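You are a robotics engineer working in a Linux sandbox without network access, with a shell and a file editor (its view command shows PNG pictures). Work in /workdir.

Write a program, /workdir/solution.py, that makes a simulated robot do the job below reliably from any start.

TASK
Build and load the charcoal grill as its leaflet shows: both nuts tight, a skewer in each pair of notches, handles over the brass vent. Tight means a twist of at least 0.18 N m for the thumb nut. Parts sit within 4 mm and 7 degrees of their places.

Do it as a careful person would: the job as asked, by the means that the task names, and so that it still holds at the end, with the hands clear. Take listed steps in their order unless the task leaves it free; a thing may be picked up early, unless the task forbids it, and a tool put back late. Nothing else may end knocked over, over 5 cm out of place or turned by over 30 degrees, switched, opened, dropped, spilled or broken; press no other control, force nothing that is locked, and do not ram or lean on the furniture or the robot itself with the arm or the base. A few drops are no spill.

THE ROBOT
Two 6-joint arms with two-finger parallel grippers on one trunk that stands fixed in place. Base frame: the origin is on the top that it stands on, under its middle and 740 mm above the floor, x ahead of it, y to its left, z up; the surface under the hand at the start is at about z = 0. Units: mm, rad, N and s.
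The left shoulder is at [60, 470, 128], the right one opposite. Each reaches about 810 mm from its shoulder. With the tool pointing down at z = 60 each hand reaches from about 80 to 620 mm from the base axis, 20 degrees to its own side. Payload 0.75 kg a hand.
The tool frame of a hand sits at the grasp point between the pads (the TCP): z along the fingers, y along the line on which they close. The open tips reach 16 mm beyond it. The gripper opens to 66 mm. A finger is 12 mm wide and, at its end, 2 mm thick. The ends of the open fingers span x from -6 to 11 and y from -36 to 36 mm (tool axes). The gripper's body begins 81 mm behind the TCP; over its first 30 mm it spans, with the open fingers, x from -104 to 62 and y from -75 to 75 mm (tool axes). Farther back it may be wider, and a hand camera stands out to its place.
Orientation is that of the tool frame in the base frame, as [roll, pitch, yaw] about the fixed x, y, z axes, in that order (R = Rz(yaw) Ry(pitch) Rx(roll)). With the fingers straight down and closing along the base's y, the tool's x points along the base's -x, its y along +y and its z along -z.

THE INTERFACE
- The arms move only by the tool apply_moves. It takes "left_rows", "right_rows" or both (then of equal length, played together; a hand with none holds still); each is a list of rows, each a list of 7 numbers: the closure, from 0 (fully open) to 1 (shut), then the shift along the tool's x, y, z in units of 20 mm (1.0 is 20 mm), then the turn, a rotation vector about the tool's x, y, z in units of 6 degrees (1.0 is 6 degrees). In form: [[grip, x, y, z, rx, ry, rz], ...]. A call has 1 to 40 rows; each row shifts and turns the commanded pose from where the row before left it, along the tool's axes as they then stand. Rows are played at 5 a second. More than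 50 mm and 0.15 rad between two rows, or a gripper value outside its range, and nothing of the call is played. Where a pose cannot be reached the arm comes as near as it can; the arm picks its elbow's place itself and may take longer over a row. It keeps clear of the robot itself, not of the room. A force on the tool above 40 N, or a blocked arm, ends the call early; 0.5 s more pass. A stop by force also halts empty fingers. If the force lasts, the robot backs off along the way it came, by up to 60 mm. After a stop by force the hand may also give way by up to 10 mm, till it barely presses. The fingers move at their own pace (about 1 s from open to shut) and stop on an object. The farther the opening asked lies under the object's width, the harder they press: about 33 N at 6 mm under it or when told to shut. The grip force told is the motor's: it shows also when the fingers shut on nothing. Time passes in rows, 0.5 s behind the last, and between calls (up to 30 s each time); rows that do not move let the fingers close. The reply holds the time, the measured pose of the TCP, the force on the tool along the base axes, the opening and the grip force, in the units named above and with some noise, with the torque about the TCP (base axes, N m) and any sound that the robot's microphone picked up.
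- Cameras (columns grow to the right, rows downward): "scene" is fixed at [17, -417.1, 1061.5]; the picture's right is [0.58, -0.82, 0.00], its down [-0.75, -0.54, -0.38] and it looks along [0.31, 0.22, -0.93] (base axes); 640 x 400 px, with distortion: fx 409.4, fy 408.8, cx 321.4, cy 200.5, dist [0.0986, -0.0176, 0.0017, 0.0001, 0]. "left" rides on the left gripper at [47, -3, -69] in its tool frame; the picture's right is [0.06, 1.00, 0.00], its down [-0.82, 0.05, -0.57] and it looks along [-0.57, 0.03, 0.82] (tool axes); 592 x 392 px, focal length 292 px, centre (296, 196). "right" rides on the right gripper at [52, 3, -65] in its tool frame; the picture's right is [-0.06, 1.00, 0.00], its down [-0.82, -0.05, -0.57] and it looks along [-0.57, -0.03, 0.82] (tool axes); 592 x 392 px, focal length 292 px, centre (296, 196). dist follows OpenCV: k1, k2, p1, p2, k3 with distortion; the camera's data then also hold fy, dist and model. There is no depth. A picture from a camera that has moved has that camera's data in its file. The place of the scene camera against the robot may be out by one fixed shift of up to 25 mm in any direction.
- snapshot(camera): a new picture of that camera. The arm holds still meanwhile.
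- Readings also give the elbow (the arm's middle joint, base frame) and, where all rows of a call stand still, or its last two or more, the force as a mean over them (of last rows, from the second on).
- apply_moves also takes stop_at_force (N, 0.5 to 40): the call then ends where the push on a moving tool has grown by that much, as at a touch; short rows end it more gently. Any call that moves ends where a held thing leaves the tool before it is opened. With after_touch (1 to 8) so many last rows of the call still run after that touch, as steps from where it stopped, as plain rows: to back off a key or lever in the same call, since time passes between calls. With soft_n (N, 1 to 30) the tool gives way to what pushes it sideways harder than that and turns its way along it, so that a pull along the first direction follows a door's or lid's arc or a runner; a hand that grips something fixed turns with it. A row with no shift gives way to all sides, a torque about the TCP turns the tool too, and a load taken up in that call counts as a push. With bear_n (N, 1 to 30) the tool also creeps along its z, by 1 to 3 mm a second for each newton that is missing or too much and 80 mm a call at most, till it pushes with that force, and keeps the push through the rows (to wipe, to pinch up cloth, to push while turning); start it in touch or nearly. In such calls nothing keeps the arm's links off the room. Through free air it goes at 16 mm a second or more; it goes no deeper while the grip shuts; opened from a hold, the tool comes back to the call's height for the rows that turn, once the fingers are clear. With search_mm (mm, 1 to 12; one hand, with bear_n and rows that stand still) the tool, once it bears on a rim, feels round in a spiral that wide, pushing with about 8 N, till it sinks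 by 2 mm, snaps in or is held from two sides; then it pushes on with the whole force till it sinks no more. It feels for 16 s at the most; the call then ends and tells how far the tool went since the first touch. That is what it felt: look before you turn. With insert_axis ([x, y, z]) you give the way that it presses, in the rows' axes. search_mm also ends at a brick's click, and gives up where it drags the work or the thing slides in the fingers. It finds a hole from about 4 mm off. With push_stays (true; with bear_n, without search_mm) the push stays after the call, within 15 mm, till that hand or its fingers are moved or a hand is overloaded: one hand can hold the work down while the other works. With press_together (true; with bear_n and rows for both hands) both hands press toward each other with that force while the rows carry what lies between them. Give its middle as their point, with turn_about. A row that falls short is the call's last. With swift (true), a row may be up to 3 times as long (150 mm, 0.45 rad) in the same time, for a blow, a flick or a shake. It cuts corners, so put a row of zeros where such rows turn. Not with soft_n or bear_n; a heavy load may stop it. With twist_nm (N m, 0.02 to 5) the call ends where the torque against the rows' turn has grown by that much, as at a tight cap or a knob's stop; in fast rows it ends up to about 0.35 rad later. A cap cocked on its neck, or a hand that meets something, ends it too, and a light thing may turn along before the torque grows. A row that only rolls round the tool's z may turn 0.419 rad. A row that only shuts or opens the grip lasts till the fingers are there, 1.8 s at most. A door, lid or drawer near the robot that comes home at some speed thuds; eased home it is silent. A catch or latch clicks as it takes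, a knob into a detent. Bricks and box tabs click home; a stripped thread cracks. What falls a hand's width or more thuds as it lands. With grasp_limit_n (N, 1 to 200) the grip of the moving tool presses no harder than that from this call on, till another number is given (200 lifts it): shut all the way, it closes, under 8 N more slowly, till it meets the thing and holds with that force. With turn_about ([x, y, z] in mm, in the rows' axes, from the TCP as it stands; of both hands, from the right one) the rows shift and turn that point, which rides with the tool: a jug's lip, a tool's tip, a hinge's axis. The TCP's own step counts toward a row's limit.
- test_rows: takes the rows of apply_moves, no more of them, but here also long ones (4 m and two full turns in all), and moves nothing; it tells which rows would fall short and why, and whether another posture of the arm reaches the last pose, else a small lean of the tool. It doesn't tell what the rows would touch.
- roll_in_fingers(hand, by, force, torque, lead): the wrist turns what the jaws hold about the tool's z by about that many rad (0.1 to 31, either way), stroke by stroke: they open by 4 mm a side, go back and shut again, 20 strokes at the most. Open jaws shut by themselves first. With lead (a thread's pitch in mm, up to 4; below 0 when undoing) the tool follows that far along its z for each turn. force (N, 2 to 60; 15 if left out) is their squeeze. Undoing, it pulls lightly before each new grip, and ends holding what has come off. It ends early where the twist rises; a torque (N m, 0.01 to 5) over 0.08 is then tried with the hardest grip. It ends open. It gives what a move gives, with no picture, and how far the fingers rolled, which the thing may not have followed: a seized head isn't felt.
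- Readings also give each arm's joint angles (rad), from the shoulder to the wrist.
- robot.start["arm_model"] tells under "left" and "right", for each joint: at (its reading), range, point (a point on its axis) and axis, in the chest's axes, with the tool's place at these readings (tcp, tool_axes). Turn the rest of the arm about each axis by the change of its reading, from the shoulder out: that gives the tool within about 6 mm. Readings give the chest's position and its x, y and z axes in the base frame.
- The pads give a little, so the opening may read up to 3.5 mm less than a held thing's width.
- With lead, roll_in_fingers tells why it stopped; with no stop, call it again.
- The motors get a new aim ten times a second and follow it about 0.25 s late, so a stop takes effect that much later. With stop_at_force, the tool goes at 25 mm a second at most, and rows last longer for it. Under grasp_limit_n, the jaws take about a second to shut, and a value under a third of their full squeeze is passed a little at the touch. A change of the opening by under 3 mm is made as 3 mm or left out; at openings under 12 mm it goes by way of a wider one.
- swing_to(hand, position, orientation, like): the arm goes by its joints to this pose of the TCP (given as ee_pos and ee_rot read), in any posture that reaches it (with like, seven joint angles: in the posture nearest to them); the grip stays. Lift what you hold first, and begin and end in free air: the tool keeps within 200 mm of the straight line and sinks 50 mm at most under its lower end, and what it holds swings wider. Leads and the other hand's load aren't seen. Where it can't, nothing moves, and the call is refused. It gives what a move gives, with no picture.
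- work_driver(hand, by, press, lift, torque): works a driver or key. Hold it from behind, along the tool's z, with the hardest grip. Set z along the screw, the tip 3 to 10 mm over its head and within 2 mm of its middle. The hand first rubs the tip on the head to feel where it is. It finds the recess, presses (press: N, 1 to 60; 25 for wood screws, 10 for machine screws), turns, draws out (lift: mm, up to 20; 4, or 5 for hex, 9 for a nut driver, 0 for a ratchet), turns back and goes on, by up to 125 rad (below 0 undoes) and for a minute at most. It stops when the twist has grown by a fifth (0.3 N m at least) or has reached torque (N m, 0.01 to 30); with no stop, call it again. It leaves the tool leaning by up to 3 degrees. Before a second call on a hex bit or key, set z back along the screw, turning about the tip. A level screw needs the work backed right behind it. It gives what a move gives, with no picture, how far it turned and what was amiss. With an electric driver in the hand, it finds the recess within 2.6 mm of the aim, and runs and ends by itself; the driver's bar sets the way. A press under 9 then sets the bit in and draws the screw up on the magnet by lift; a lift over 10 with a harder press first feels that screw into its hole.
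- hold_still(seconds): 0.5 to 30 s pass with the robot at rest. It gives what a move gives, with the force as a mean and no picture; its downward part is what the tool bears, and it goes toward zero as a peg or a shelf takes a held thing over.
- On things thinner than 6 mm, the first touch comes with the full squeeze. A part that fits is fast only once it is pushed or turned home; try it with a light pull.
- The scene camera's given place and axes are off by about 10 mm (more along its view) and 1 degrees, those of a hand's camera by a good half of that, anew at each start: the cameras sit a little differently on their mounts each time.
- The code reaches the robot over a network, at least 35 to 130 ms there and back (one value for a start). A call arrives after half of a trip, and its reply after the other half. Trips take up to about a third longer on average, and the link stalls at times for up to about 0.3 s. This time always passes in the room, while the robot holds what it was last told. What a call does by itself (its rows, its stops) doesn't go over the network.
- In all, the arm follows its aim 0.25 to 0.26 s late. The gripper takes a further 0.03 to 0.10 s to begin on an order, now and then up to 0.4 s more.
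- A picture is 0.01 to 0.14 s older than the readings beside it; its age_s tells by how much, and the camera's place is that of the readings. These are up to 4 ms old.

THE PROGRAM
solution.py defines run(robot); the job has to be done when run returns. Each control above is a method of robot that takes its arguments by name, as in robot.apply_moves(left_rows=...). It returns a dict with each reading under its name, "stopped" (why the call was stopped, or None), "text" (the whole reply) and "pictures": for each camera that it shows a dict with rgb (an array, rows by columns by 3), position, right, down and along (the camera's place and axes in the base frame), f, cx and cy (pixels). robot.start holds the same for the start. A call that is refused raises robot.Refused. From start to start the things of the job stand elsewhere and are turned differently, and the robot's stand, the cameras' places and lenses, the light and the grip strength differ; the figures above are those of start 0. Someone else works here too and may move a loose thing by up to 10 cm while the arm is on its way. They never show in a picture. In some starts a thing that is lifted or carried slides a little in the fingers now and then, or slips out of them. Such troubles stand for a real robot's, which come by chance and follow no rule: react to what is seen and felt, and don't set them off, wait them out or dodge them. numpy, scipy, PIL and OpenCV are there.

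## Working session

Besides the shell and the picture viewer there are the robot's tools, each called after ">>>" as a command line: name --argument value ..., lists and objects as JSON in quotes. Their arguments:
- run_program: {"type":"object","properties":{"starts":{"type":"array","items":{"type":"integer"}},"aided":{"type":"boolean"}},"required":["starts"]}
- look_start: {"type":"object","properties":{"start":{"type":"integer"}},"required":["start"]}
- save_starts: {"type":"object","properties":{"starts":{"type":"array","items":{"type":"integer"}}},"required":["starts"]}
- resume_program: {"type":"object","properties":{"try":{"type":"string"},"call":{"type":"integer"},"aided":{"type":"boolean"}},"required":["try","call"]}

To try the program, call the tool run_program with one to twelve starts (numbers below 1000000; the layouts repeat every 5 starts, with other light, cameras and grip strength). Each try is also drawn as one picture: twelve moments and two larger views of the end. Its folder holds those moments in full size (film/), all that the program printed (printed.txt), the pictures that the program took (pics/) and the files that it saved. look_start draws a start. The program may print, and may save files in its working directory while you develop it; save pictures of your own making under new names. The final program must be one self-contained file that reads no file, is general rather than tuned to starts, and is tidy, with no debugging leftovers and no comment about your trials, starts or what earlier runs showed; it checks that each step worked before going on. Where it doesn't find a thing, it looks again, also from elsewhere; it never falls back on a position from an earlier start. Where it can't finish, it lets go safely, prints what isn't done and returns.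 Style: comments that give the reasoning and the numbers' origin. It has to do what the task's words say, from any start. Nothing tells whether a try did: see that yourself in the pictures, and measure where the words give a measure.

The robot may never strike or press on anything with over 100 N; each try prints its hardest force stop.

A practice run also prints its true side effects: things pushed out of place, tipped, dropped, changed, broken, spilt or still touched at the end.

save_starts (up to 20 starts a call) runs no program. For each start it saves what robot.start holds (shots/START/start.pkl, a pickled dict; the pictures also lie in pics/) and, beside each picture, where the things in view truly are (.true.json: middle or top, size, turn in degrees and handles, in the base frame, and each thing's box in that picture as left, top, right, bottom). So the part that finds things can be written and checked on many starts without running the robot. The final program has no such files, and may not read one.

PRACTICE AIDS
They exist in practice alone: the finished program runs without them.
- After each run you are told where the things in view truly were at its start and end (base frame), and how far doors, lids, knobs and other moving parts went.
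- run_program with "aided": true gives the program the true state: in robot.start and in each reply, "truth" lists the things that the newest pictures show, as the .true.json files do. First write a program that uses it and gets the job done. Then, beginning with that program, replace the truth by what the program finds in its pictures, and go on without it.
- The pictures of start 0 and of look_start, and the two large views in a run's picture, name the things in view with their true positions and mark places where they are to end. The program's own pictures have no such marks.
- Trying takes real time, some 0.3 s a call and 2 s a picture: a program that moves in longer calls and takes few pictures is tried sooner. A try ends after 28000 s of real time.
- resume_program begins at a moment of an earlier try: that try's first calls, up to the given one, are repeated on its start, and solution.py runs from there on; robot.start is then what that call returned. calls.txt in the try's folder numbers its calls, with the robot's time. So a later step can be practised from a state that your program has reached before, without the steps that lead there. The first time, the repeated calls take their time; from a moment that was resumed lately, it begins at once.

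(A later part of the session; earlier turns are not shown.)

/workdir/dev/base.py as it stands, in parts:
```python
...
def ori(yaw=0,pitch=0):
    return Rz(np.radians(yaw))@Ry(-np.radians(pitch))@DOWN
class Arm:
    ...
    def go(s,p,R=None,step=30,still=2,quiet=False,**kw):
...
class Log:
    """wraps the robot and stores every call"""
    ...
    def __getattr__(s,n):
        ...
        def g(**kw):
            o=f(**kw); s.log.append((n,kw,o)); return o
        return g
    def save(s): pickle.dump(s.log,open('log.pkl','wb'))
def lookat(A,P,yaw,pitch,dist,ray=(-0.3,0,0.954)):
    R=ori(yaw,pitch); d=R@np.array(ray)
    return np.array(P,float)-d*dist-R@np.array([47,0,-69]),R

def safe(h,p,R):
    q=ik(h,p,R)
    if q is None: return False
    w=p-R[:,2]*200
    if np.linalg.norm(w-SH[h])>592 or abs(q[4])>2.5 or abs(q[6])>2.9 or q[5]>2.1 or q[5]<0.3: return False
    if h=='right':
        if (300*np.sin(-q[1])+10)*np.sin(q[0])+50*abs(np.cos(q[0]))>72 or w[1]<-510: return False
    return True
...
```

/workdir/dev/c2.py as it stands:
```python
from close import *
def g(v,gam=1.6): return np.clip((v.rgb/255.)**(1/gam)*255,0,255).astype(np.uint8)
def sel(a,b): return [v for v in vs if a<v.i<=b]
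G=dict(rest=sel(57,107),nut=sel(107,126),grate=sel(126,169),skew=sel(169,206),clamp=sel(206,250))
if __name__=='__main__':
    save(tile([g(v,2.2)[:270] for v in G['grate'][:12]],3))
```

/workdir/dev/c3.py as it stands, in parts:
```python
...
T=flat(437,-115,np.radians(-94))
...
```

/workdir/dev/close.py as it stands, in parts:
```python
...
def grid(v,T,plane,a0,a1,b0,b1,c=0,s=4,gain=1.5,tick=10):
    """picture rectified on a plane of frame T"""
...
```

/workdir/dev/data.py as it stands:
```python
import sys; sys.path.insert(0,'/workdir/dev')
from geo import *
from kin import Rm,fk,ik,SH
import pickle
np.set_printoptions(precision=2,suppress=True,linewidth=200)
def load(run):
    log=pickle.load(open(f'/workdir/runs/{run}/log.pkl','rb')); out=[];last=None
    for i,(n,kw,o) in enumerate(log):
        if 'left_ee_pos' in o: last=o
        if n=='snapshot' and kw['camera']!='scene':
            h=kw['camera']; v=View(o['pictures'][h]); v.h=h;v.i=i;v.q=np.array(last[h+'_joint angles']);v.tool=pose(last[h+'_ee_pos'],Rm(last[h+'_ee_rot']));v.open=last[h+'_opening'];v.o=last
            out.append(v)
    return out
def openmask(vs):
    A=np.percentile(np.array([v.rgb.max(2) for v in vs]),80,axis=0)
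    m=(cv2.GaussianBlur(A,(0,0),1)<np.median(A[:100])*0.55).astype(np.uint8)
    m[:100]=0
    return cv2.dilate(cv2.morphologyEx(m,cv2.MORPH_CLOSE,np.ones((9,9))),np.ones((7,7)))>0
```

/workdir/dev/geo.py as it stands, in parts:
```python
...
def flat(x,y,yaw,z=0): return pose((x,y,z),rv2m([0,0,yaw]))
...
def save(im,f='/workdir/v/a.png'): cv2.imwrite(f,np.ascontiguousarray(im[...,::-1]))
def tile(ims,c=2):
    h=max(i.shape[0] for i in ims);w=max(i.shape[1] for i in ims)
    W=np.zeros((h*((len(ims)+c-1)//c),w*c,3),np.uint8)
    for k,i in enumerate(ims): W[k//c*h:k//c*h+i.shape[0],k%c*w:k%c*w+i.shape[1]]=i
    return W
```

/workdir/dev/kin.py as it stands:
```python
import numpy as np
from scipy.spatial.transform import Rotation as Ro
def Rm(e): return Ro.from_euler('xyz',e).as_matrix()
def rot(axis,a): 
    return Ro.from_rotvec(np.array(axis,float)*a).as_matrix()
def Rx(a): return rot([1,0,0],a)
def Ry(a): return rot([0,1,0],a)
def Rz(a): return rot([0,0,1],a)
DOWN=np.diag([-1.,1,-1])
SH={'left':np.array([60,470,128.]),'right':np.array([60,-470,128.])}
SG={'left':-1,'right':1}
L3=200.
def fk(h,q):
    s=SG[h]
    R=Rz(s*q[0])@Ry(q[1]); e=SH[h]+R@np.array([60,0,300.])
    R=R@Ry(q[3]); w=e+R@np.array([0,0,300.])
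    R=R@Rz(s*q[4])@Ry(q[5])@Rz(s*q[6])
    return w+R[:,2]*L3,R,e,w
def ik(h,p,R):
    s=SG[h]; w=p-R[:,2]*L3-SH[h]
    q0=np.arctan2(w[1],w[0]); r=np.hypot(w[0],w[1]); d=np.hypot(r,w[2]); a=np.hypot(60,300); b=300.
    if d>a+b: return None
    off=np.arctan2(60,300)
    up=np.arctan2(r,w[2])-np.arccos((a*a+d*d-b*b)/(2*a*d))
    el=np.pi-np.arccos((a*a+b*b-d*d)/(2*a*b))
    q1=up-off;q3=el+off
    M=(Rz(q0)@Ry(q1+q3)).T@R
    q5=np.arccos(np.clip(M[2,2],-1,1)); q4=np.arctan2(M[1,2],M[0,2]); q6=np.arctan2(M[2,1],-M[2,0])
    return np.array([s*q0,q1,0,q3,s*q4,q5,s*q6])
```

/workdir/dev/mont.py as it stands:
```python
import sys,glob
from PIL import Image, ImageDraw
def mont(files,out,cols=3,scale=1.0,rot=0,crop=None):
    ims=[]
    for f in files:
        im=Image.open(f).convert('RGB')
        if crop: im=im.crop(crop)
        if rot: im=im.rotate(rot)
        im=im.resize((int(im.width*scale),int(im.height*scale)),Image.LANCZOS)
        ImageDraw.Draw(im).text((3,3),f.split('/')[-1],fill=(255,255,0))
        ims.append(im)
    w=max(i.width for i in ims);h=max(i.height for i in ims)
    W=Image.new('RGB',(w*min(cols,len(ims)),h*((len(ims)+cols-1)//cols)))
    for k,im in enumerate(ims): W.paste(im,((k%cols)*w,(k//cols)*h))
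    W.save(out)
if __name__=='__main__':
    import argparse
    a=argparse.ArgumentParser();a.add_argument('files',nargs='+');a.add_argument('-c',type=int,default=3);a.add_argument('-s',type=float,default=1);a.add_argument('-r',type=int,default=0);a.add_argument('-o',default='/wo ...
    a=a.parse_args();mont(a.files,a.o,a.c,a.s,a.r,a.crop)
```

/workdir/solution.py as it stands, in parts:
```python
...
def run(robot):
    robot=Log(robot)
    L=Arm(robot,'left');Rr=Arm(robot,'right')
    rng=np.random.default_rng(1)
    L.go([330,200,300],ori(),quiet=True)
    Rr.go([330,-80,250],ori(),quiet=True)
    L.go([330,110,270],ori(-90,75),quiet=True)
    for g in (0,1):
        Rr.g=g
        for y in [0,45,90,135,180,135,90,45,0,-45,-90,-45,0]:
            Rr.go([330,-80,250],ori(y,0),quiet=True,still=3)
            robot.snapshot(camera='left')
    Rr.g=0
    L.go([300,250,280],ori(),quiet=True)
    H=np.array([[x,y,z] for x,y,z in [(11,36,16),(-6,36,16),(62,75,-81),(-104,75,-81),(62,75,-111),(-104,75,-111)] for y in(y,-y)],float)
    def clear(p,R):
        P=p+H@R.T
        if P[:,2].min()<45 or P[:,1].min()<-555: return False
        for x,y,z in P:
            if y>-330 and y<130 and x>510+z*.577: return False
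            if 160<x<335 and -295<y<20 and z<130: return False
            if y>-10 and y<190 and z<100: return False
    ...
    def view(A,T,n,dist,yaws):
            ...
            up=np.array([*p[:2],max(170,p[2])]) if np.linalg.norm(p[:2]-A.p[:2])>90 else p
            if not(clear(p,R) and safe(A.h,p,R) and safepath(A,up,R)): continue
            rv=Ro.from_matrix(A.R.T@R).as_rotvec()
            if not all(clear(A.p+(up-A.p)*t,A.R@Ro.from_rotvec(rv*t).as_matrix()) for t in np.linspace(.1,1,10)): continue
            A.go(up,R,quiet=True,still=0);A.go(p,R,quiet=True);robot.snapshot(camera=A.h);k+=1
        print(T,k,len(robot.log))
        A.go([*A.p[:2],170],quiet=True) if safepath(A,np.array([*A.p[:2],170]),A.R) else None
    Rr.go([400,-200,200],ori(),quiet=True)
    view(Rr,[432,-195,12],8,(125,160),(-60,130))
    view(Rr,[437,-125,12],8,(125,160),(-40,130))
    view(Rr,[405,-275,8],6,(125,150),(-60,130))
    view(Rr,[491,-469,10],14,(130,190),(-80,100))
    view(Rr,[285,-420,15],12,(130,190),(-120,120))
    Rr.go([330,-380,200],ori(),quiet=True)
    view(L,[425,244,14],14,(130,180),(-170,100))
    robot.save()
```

```bash
cd /workdir/dev && export OMP_NUM_THREADS=1 OPENBLAS_NUM_THREADS=1 && cat ba4.py c3.py sect.py; cat > c4.py <<'E'
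from c2 import *
save(tile([g(v,1.8)[:300] for v in G['clamp'][:12]],3))
print([ (v.i,v.T[:3,3].round()) for v in G['clamp']])
E
python c4.py; cat ../shots/5/pics/*scene*true.json | head -c 3000
```

```text
from ba3 import *
def case2(L,W,t,tf_,H,cd,z0,zf,hl,hw,hz,hc,hd,px,pr,pz,sr,sz,sc,ew,e0,e1):
    S=[box(-L,L,-W,W,z0,zf)]
    for s in(-1,1):
        S.append(np.vstack([box(-L,L,s*W,s*(W-t),z0,H-cd),box(-L,L,s*W,s*(W-tf_),H,H)[::2]]))
        S.append(np.vstack([box(s*L,s*(L-t),-W,W,z0,H-cd),box(s*L,s*(L-tf_),-W,W,H,H)[::2]]))
    S.append(np.vstack([box(-hl,hl,-hw,hw,zf,hz-hd),box(-hl+hc,hl-hc,-hw+hc,hw-hc,hz,hz)[::2]]))
    for s in(-1,1): S+=[cyl(s*px,0,pr,e1,pz),np.vstack([cyl(s*px,0,sr,pz,sz-sc),cyl(s*px,0,sr-sc,sz,sz)[:16]]),box(s*L,s*136,-ew,ew,e0,e1)]
    return S
cp=dict(L=110.5,W=65.5,t=3,tf_=1.2,H=62,cd=2.5,z0=12,zf=17,hl=87.7,hw=42.7,hz=41.7,hc=1.5,hd=2,px=125,pr=6,pz=95.4,sr=2.5,sz=107.5,sc=.5,ew=13.6,e0=12,e1=21)
if __name__=='__main__':
  case=Par(case2,cp,[k for k in cp if k not in('zf','e0','sc')],4)
  bf=lambda l,w,h,c:[np.vstack([box(-l+c,l-c,-w,w,c,h-c),box(-l,l,-w+c,w-c,c,h-c),box(-l+c,l-c,-w+c,w-c,0,h)])]
  lb=Par(bf,dict(l=53,w=9,h=78,c=1),['l','w','h','c'],4);sb=Par(bf,dict(l=43,w=9,h=78,c=1),['l','w','h','c'],4)
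  items=[[case if k=='case' else lb if k[0]=='b' else sb,T,[3e3,3e3,1e7,1e10,1e10,1e7],flat(*TR[k][:2],np.radians(TR[k][2]))] for k,T in zip(TR,D['bodies'])]
  for rnd in range(2):
    for G in groups:
        x,E,c=fit([v for v in G if v.sc>.5],'qB')
        for v in G: v.T0=model(x,v,'qB')[0];v.T=v.T0.copy()
    bundle(vs,items,[(2,.6),(2,.5),(2,.4)],camprior=np.array([100]*3+[1e7]*3))
  for i in items: print(i[1][:3,3],yaw(i[1]))
  B=[(i[0].shape,i[1]) for i in items];ims=[]
  for P in [tf(items[1][1],(50,0,75)),tf(items[2][1],(50,0,75)),tf(items[2][1],(50,0,2))]:
        for v in closest(vs,P,5): ims.append(crop(v,P,40,None,gain=1))
  save(tile(ims,5))
from c2 import *
V=G['rest']
T=flat(437,-115,np.radians(-94))
for k,v in enumerate(V+G['nut']): print(k,tf(inv(T),v.T[:3,3]).round(0),end=';')
save(tile([g(v,1.2)[:230] for v in V[:9]+G['nut'][:3]+G['skew'][:6]],3))
from data import *
def section(vs,T,axis,along,a0,a1,b0,b1,res=.2,out=480,bodies=None,mirror=False):
    """edges parallel to `axis`; picture axes are the two other axes"""
    ax=[i for i in range(3) if i!=axis];a=np.arange(a0,a1,res);b=np.arange(b1,b0,-res)
    A,Bq=np.meshgrid(a,b);acc=np.zeros(A.shape);cnt=np.zeros(A.shape)+1e-6
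    for v in vs:
        if not hasattr(v,'gx'):
            im=np.sqrt(v.rgb.astype(np.float32)+6)*16;v.gx=cv2.Scharr(im,-1,1,0).astype(np.float16)/32;v.gy=cv2.Scharr(im,-1,0,1).astype(np.float16)/32
        gx=v.gx.astype(np.float32);gy=v.gy.astype(np.float32)
        for TT in ([T,T@flat(0,0,np.pi)] if mirror else [T]):
          M=inv(v.T)@TT
          for x in along:
            P=np.zeros(A.shape+(3,));P[...,axis]=x;P[...,ax[0]]=A;P[...,ax[1]]=Bq
            c=P.mean((0,1));cc=tf(M,c)
            if cc[2]<40 or not v.free(v.px(cc[None]),8)[0]: continue
            t=v.px(cc+M[:3,axis])-v.px(cc);t/=np.linalg.norm(t);uv=v.px(tf(M,P)).astype(np.float32)
            g=cv2.remap(gx,uv[...,0],uv[...,1],cv2.INTER_CUBIC)*-t[1]+cv2.remap(gy,uv[...,0],uv[...,1],cv2.INTER_CUBIC)*t[0]
            g=np.linalg.norm(g,axis=2);w=(200/np.linalg.norm(cc))**2
            acc+=w*g/(g.max()+5);cnt+=w
        del v.gx,v.gy
    I=acc/cnt;I=(I-I.min())/(I.max()-I.min());s=out/max(I.shape)
    from scipy.ndimage import maximum_filter
    pk=np.argwhere((I==maximum_filter(I,7))&(I>.4));print([(round(float(a[j]),1),round(float(b[i]),1),round(float(I[i,j]),2)) for i,j in pk][:10])
    im=cv2.applyColorMap((cv2.resize(I,None,fx=s,fy=s)**2*255).astype(np.uint8),cv2.COLORMAP_INFERNO)[...,::-1].copy()
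    for x in np.arange(np.ceil(a0/2)*2,a1,2): cv2.putText(im,str(int(x)),(int((x-a0)/res*s)-8,12),0,.35,(0,255,0))
    for y in np.arange(np.ceil(b0/2)*2,b1,2): cv2.putText(im,str(int(y)),(0,int((b1-y)/res*s)+4),0,.35,(0,255,0))
    return im
[(210, array([401., 302., 176.])), (213, array([414., 352., 127.])), (216, array([376., 135., 123.])), (219, array([354., 298., 161.])), (222, array([472., 296., 156.])), (225, array([366., 319., 136.])), (228, array([371., 330., 122.])), (231, array([318., 252., 114.])), (234, array([401., 399., 106.])), (237, array([419., 228., 192.])), (240, array([308., 215., 127.])), (243, array([359., 188., 139.])), (246, array([485., 339., 105.])), (249, array([361., 243., 146.]))]
{"time_s": 0.0, "things": [{"name": "grill case", "centre": [248.0, -140.0, 53.0], "size": [272.0, 131.0, 106.0], "yaw": -90.0, "tilt": 0, "foot_top_z": [0.0, 107.0], "box": [301, 164, 372, 239]}, {"name": "long firebrick", "centre": [273.0, 31.0, 39.0], "size": [106.0, 18.0, 78.0], "yaw": 4.0, "tilt": 0, "foot_top_z": [0.0, 78.0], "box": [285, 225, 327, 261]}, {"name": "long firebrick", "centre": [275.0, 89.0, 39.0], "size": [106.0, 18.0, 78.0], "yaw": -18.0, "tilt": 0, "foot_top_z": [0.0, 78.0], "box": [279, 235, 321, 274]}, {"name": "long firebrick", "centre": [412.0, 37.0, 39.0], "size": [106.0, 18.0, 78.0], "yaw": -14.0, "tilt": 0, "foot_top_z": [0.0, 78.0], "box": [233, 214, 274, 256]}, {"name": "long firebrick", "centre": [407.0, 101.0, 39.0], "size": [106.0, 18.0, 78.0], "yaw": -6.0, "tilt": 0, "foot_top_z": [0.0, 78.0], "box": [222, 230, 267, 262]}, {"name": "short firebrick", "centre": [211.0, 144.0, 39.0], "size": [86.0, 18.0, 78.0], "yaw": 6.0, "tilt": 0, "foot_top_z": [0.0, 78.0], "box": [300, 260, 330, 296]}, {"name": "short firebrick", "centre": [367.0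, 154.0, 39.0], "size": [86.0, 18.0, 78.0], "yaw": -2.0, "tilt": 0, "foot_top_z": [0.0, 78.0], "box": [231, 248, 272, 287]}, {"name": "fire grate", "centre": [491.0, -469.0, 9.0], "size": [173.0, 83.0, 18.0], "yaw": -76.0, "tilt": 0, "foot_top_z": [0.0, 18.0], "box": [277, 140, 305, 167]}, {"name": "charcoal log", "centre": [483.0, -41.0, 13.0], "size": [30.0, 70.0, 26.0], "yaw": 0.0, "tilt": 0, "foot_top_z": [0.0, 26.0], "box": [230, 210, 252, 233]}, {"name": "charcoal log", "centre": [383.0, -89.0, 13.0], "size": [30.0, 70.0, 26.0], "yaw": -1.0, "tilt": 0, "foot_top_z": [0.0, 26.0], "box": [273, 207, 293, 229]}, {"name": "charcoal log", "centre": [482.0, -241.0, 13.0], "size": [30.0, 70.0, 26.0], "yaw": 0.0, "tilt": 0, "foot_top_z": [0.0, 26.0], "box": [261, 175, 279, 194]}, {"name": "brick clamp", "centre": [262.0, 220.0, 14.0], "size": [55.0, 133.0, 27.0], "yaw": -80.0, "tilt": 0, "foot_top_z": [0.0, 27.0], "box": [252, 294, 319, 323]}, {"name": "brick clamp", "centre": [425.0, 244.0, 14.0], "size": [55.0, 133.0, 27.0], "yaw": -118.0, "tilt": 0, "foot_top_z": [0.0, 27.0], "box": [181, 277, 240, 326]}, {"name": "skewer rest", "centre": [339.0, -194.0, 10.0], "size": [208.0, 14.0, 20.0], "yaw": -91.0, "tilt": 0, "foot_top_z": [0.0, 20.0], "box": [296, 207, 307, 225]}, {"name": "skewer rest", "centre": [437.0, -115.0, 10.0], "size": [208.0, 14.0, 20.0], "yaw": -94.0, "tilt": 0, "foot_top_z": [0.0, 20.0], "box": [256, 191, 287, 223]}, {"name": "tuna skewer", "centre": [254.0, -392.0, 15.0], "size": [23.0, 168.0, 21.0], "yaw": -65.0, "tilt": 0, "foot_top_z": [4.0, 25.0], "box": [353, 167, 385, 176]}]}
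```

View /workdir/v/a.png

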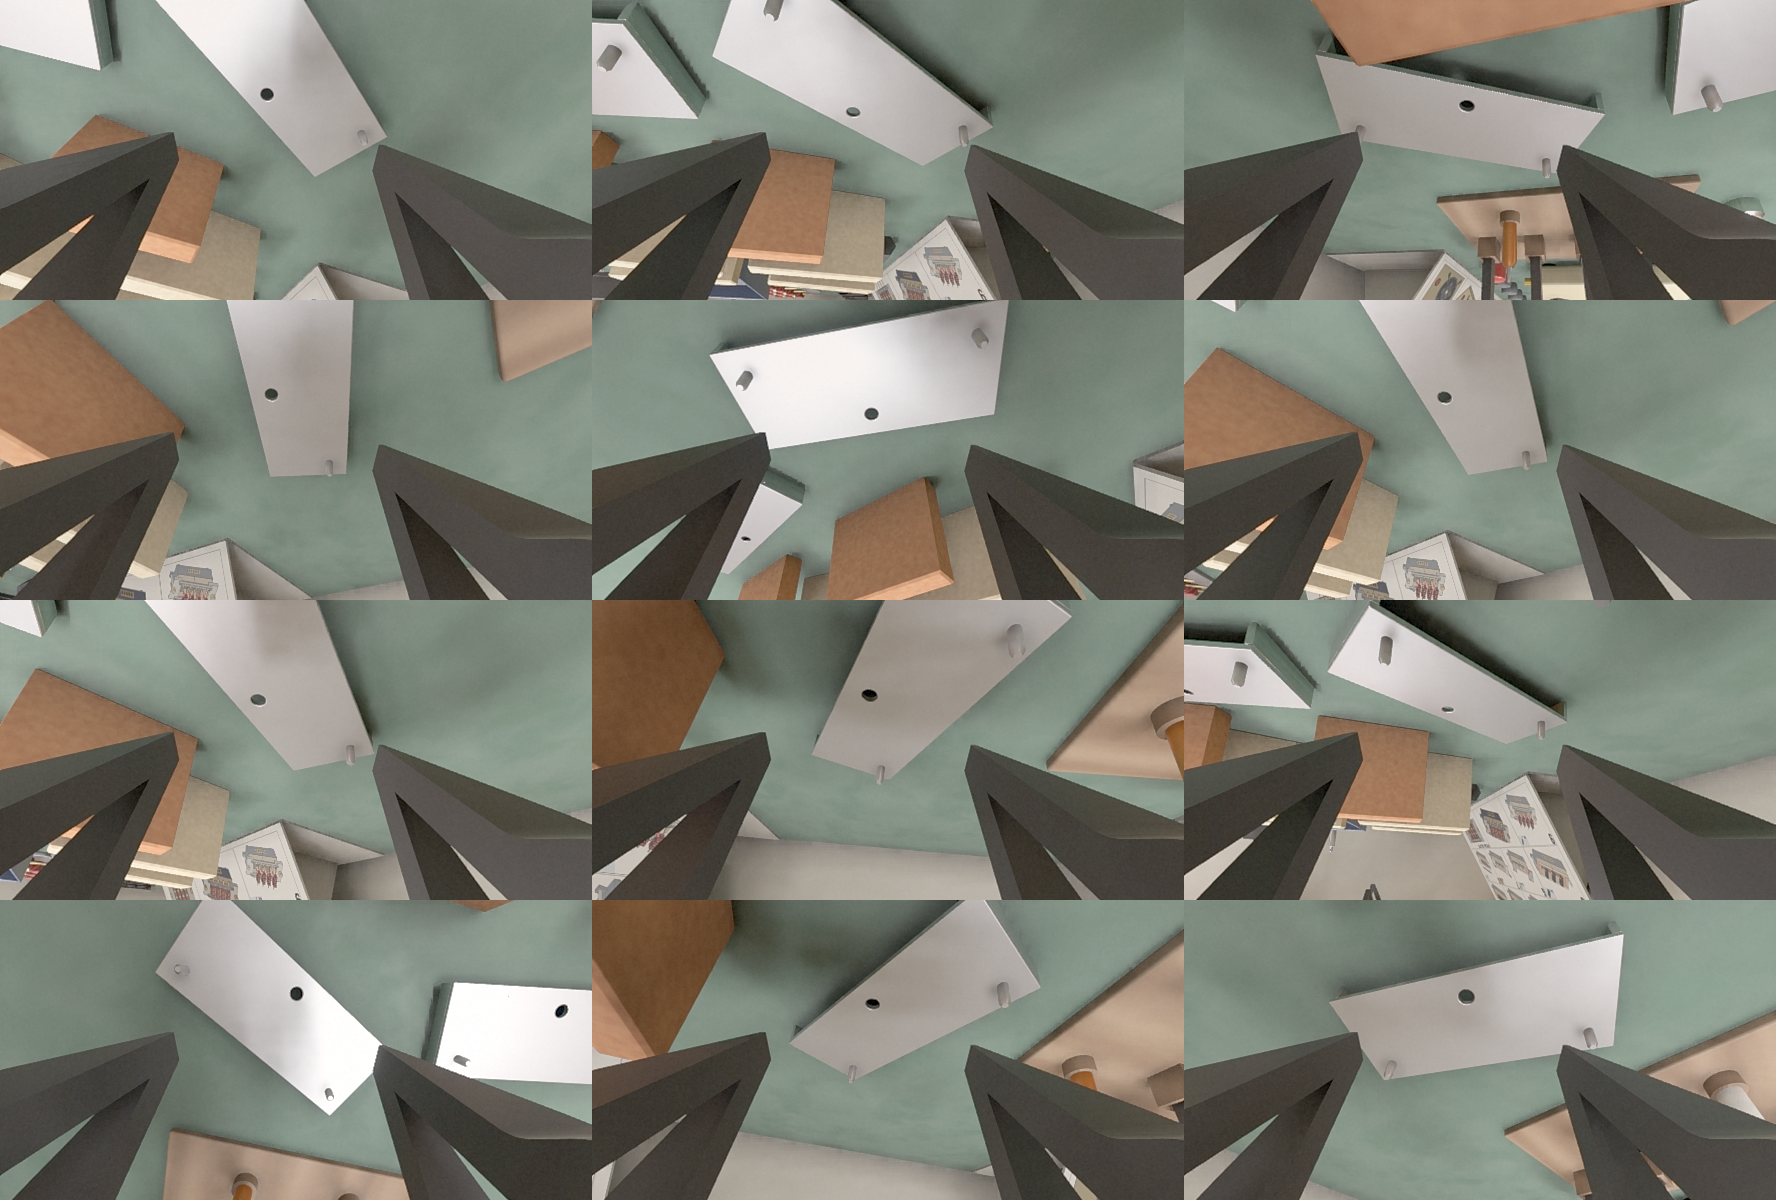

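View /workdir/start0/pics/000_scene.png

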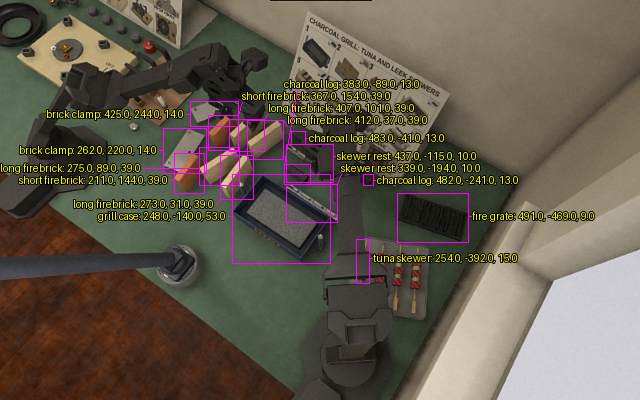

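```bash
cd /workdir/dev && export OMP_NUM_THREADS=1 OPENBLAS_NUM_THREADS=1 && cat > c4.py <<'E'
from c2 import *
V=G['clamp']
def clampf(w,l,zt,th,ft,fx0,fx1,px,py,pr,pz):
    S=[box(-w,w,-l,l,zt-th,zt)]
    for s in(-1,1):
        S+=[box(fx0,fx1,s*l,s*(l-ft),0,zt-th),cyl(px,s*py,pr,zt,pz)]
    return S
T=flat(425,244,np.radians(-118))
ims=[grid(v,T,'xy',-40,40,-75,75,15,4,1.2) for v in (V[0],V[4],V[9],V[13],V[2])]
save(tile(ims,5))
E
python c4.py
```

```text
(no output)
```

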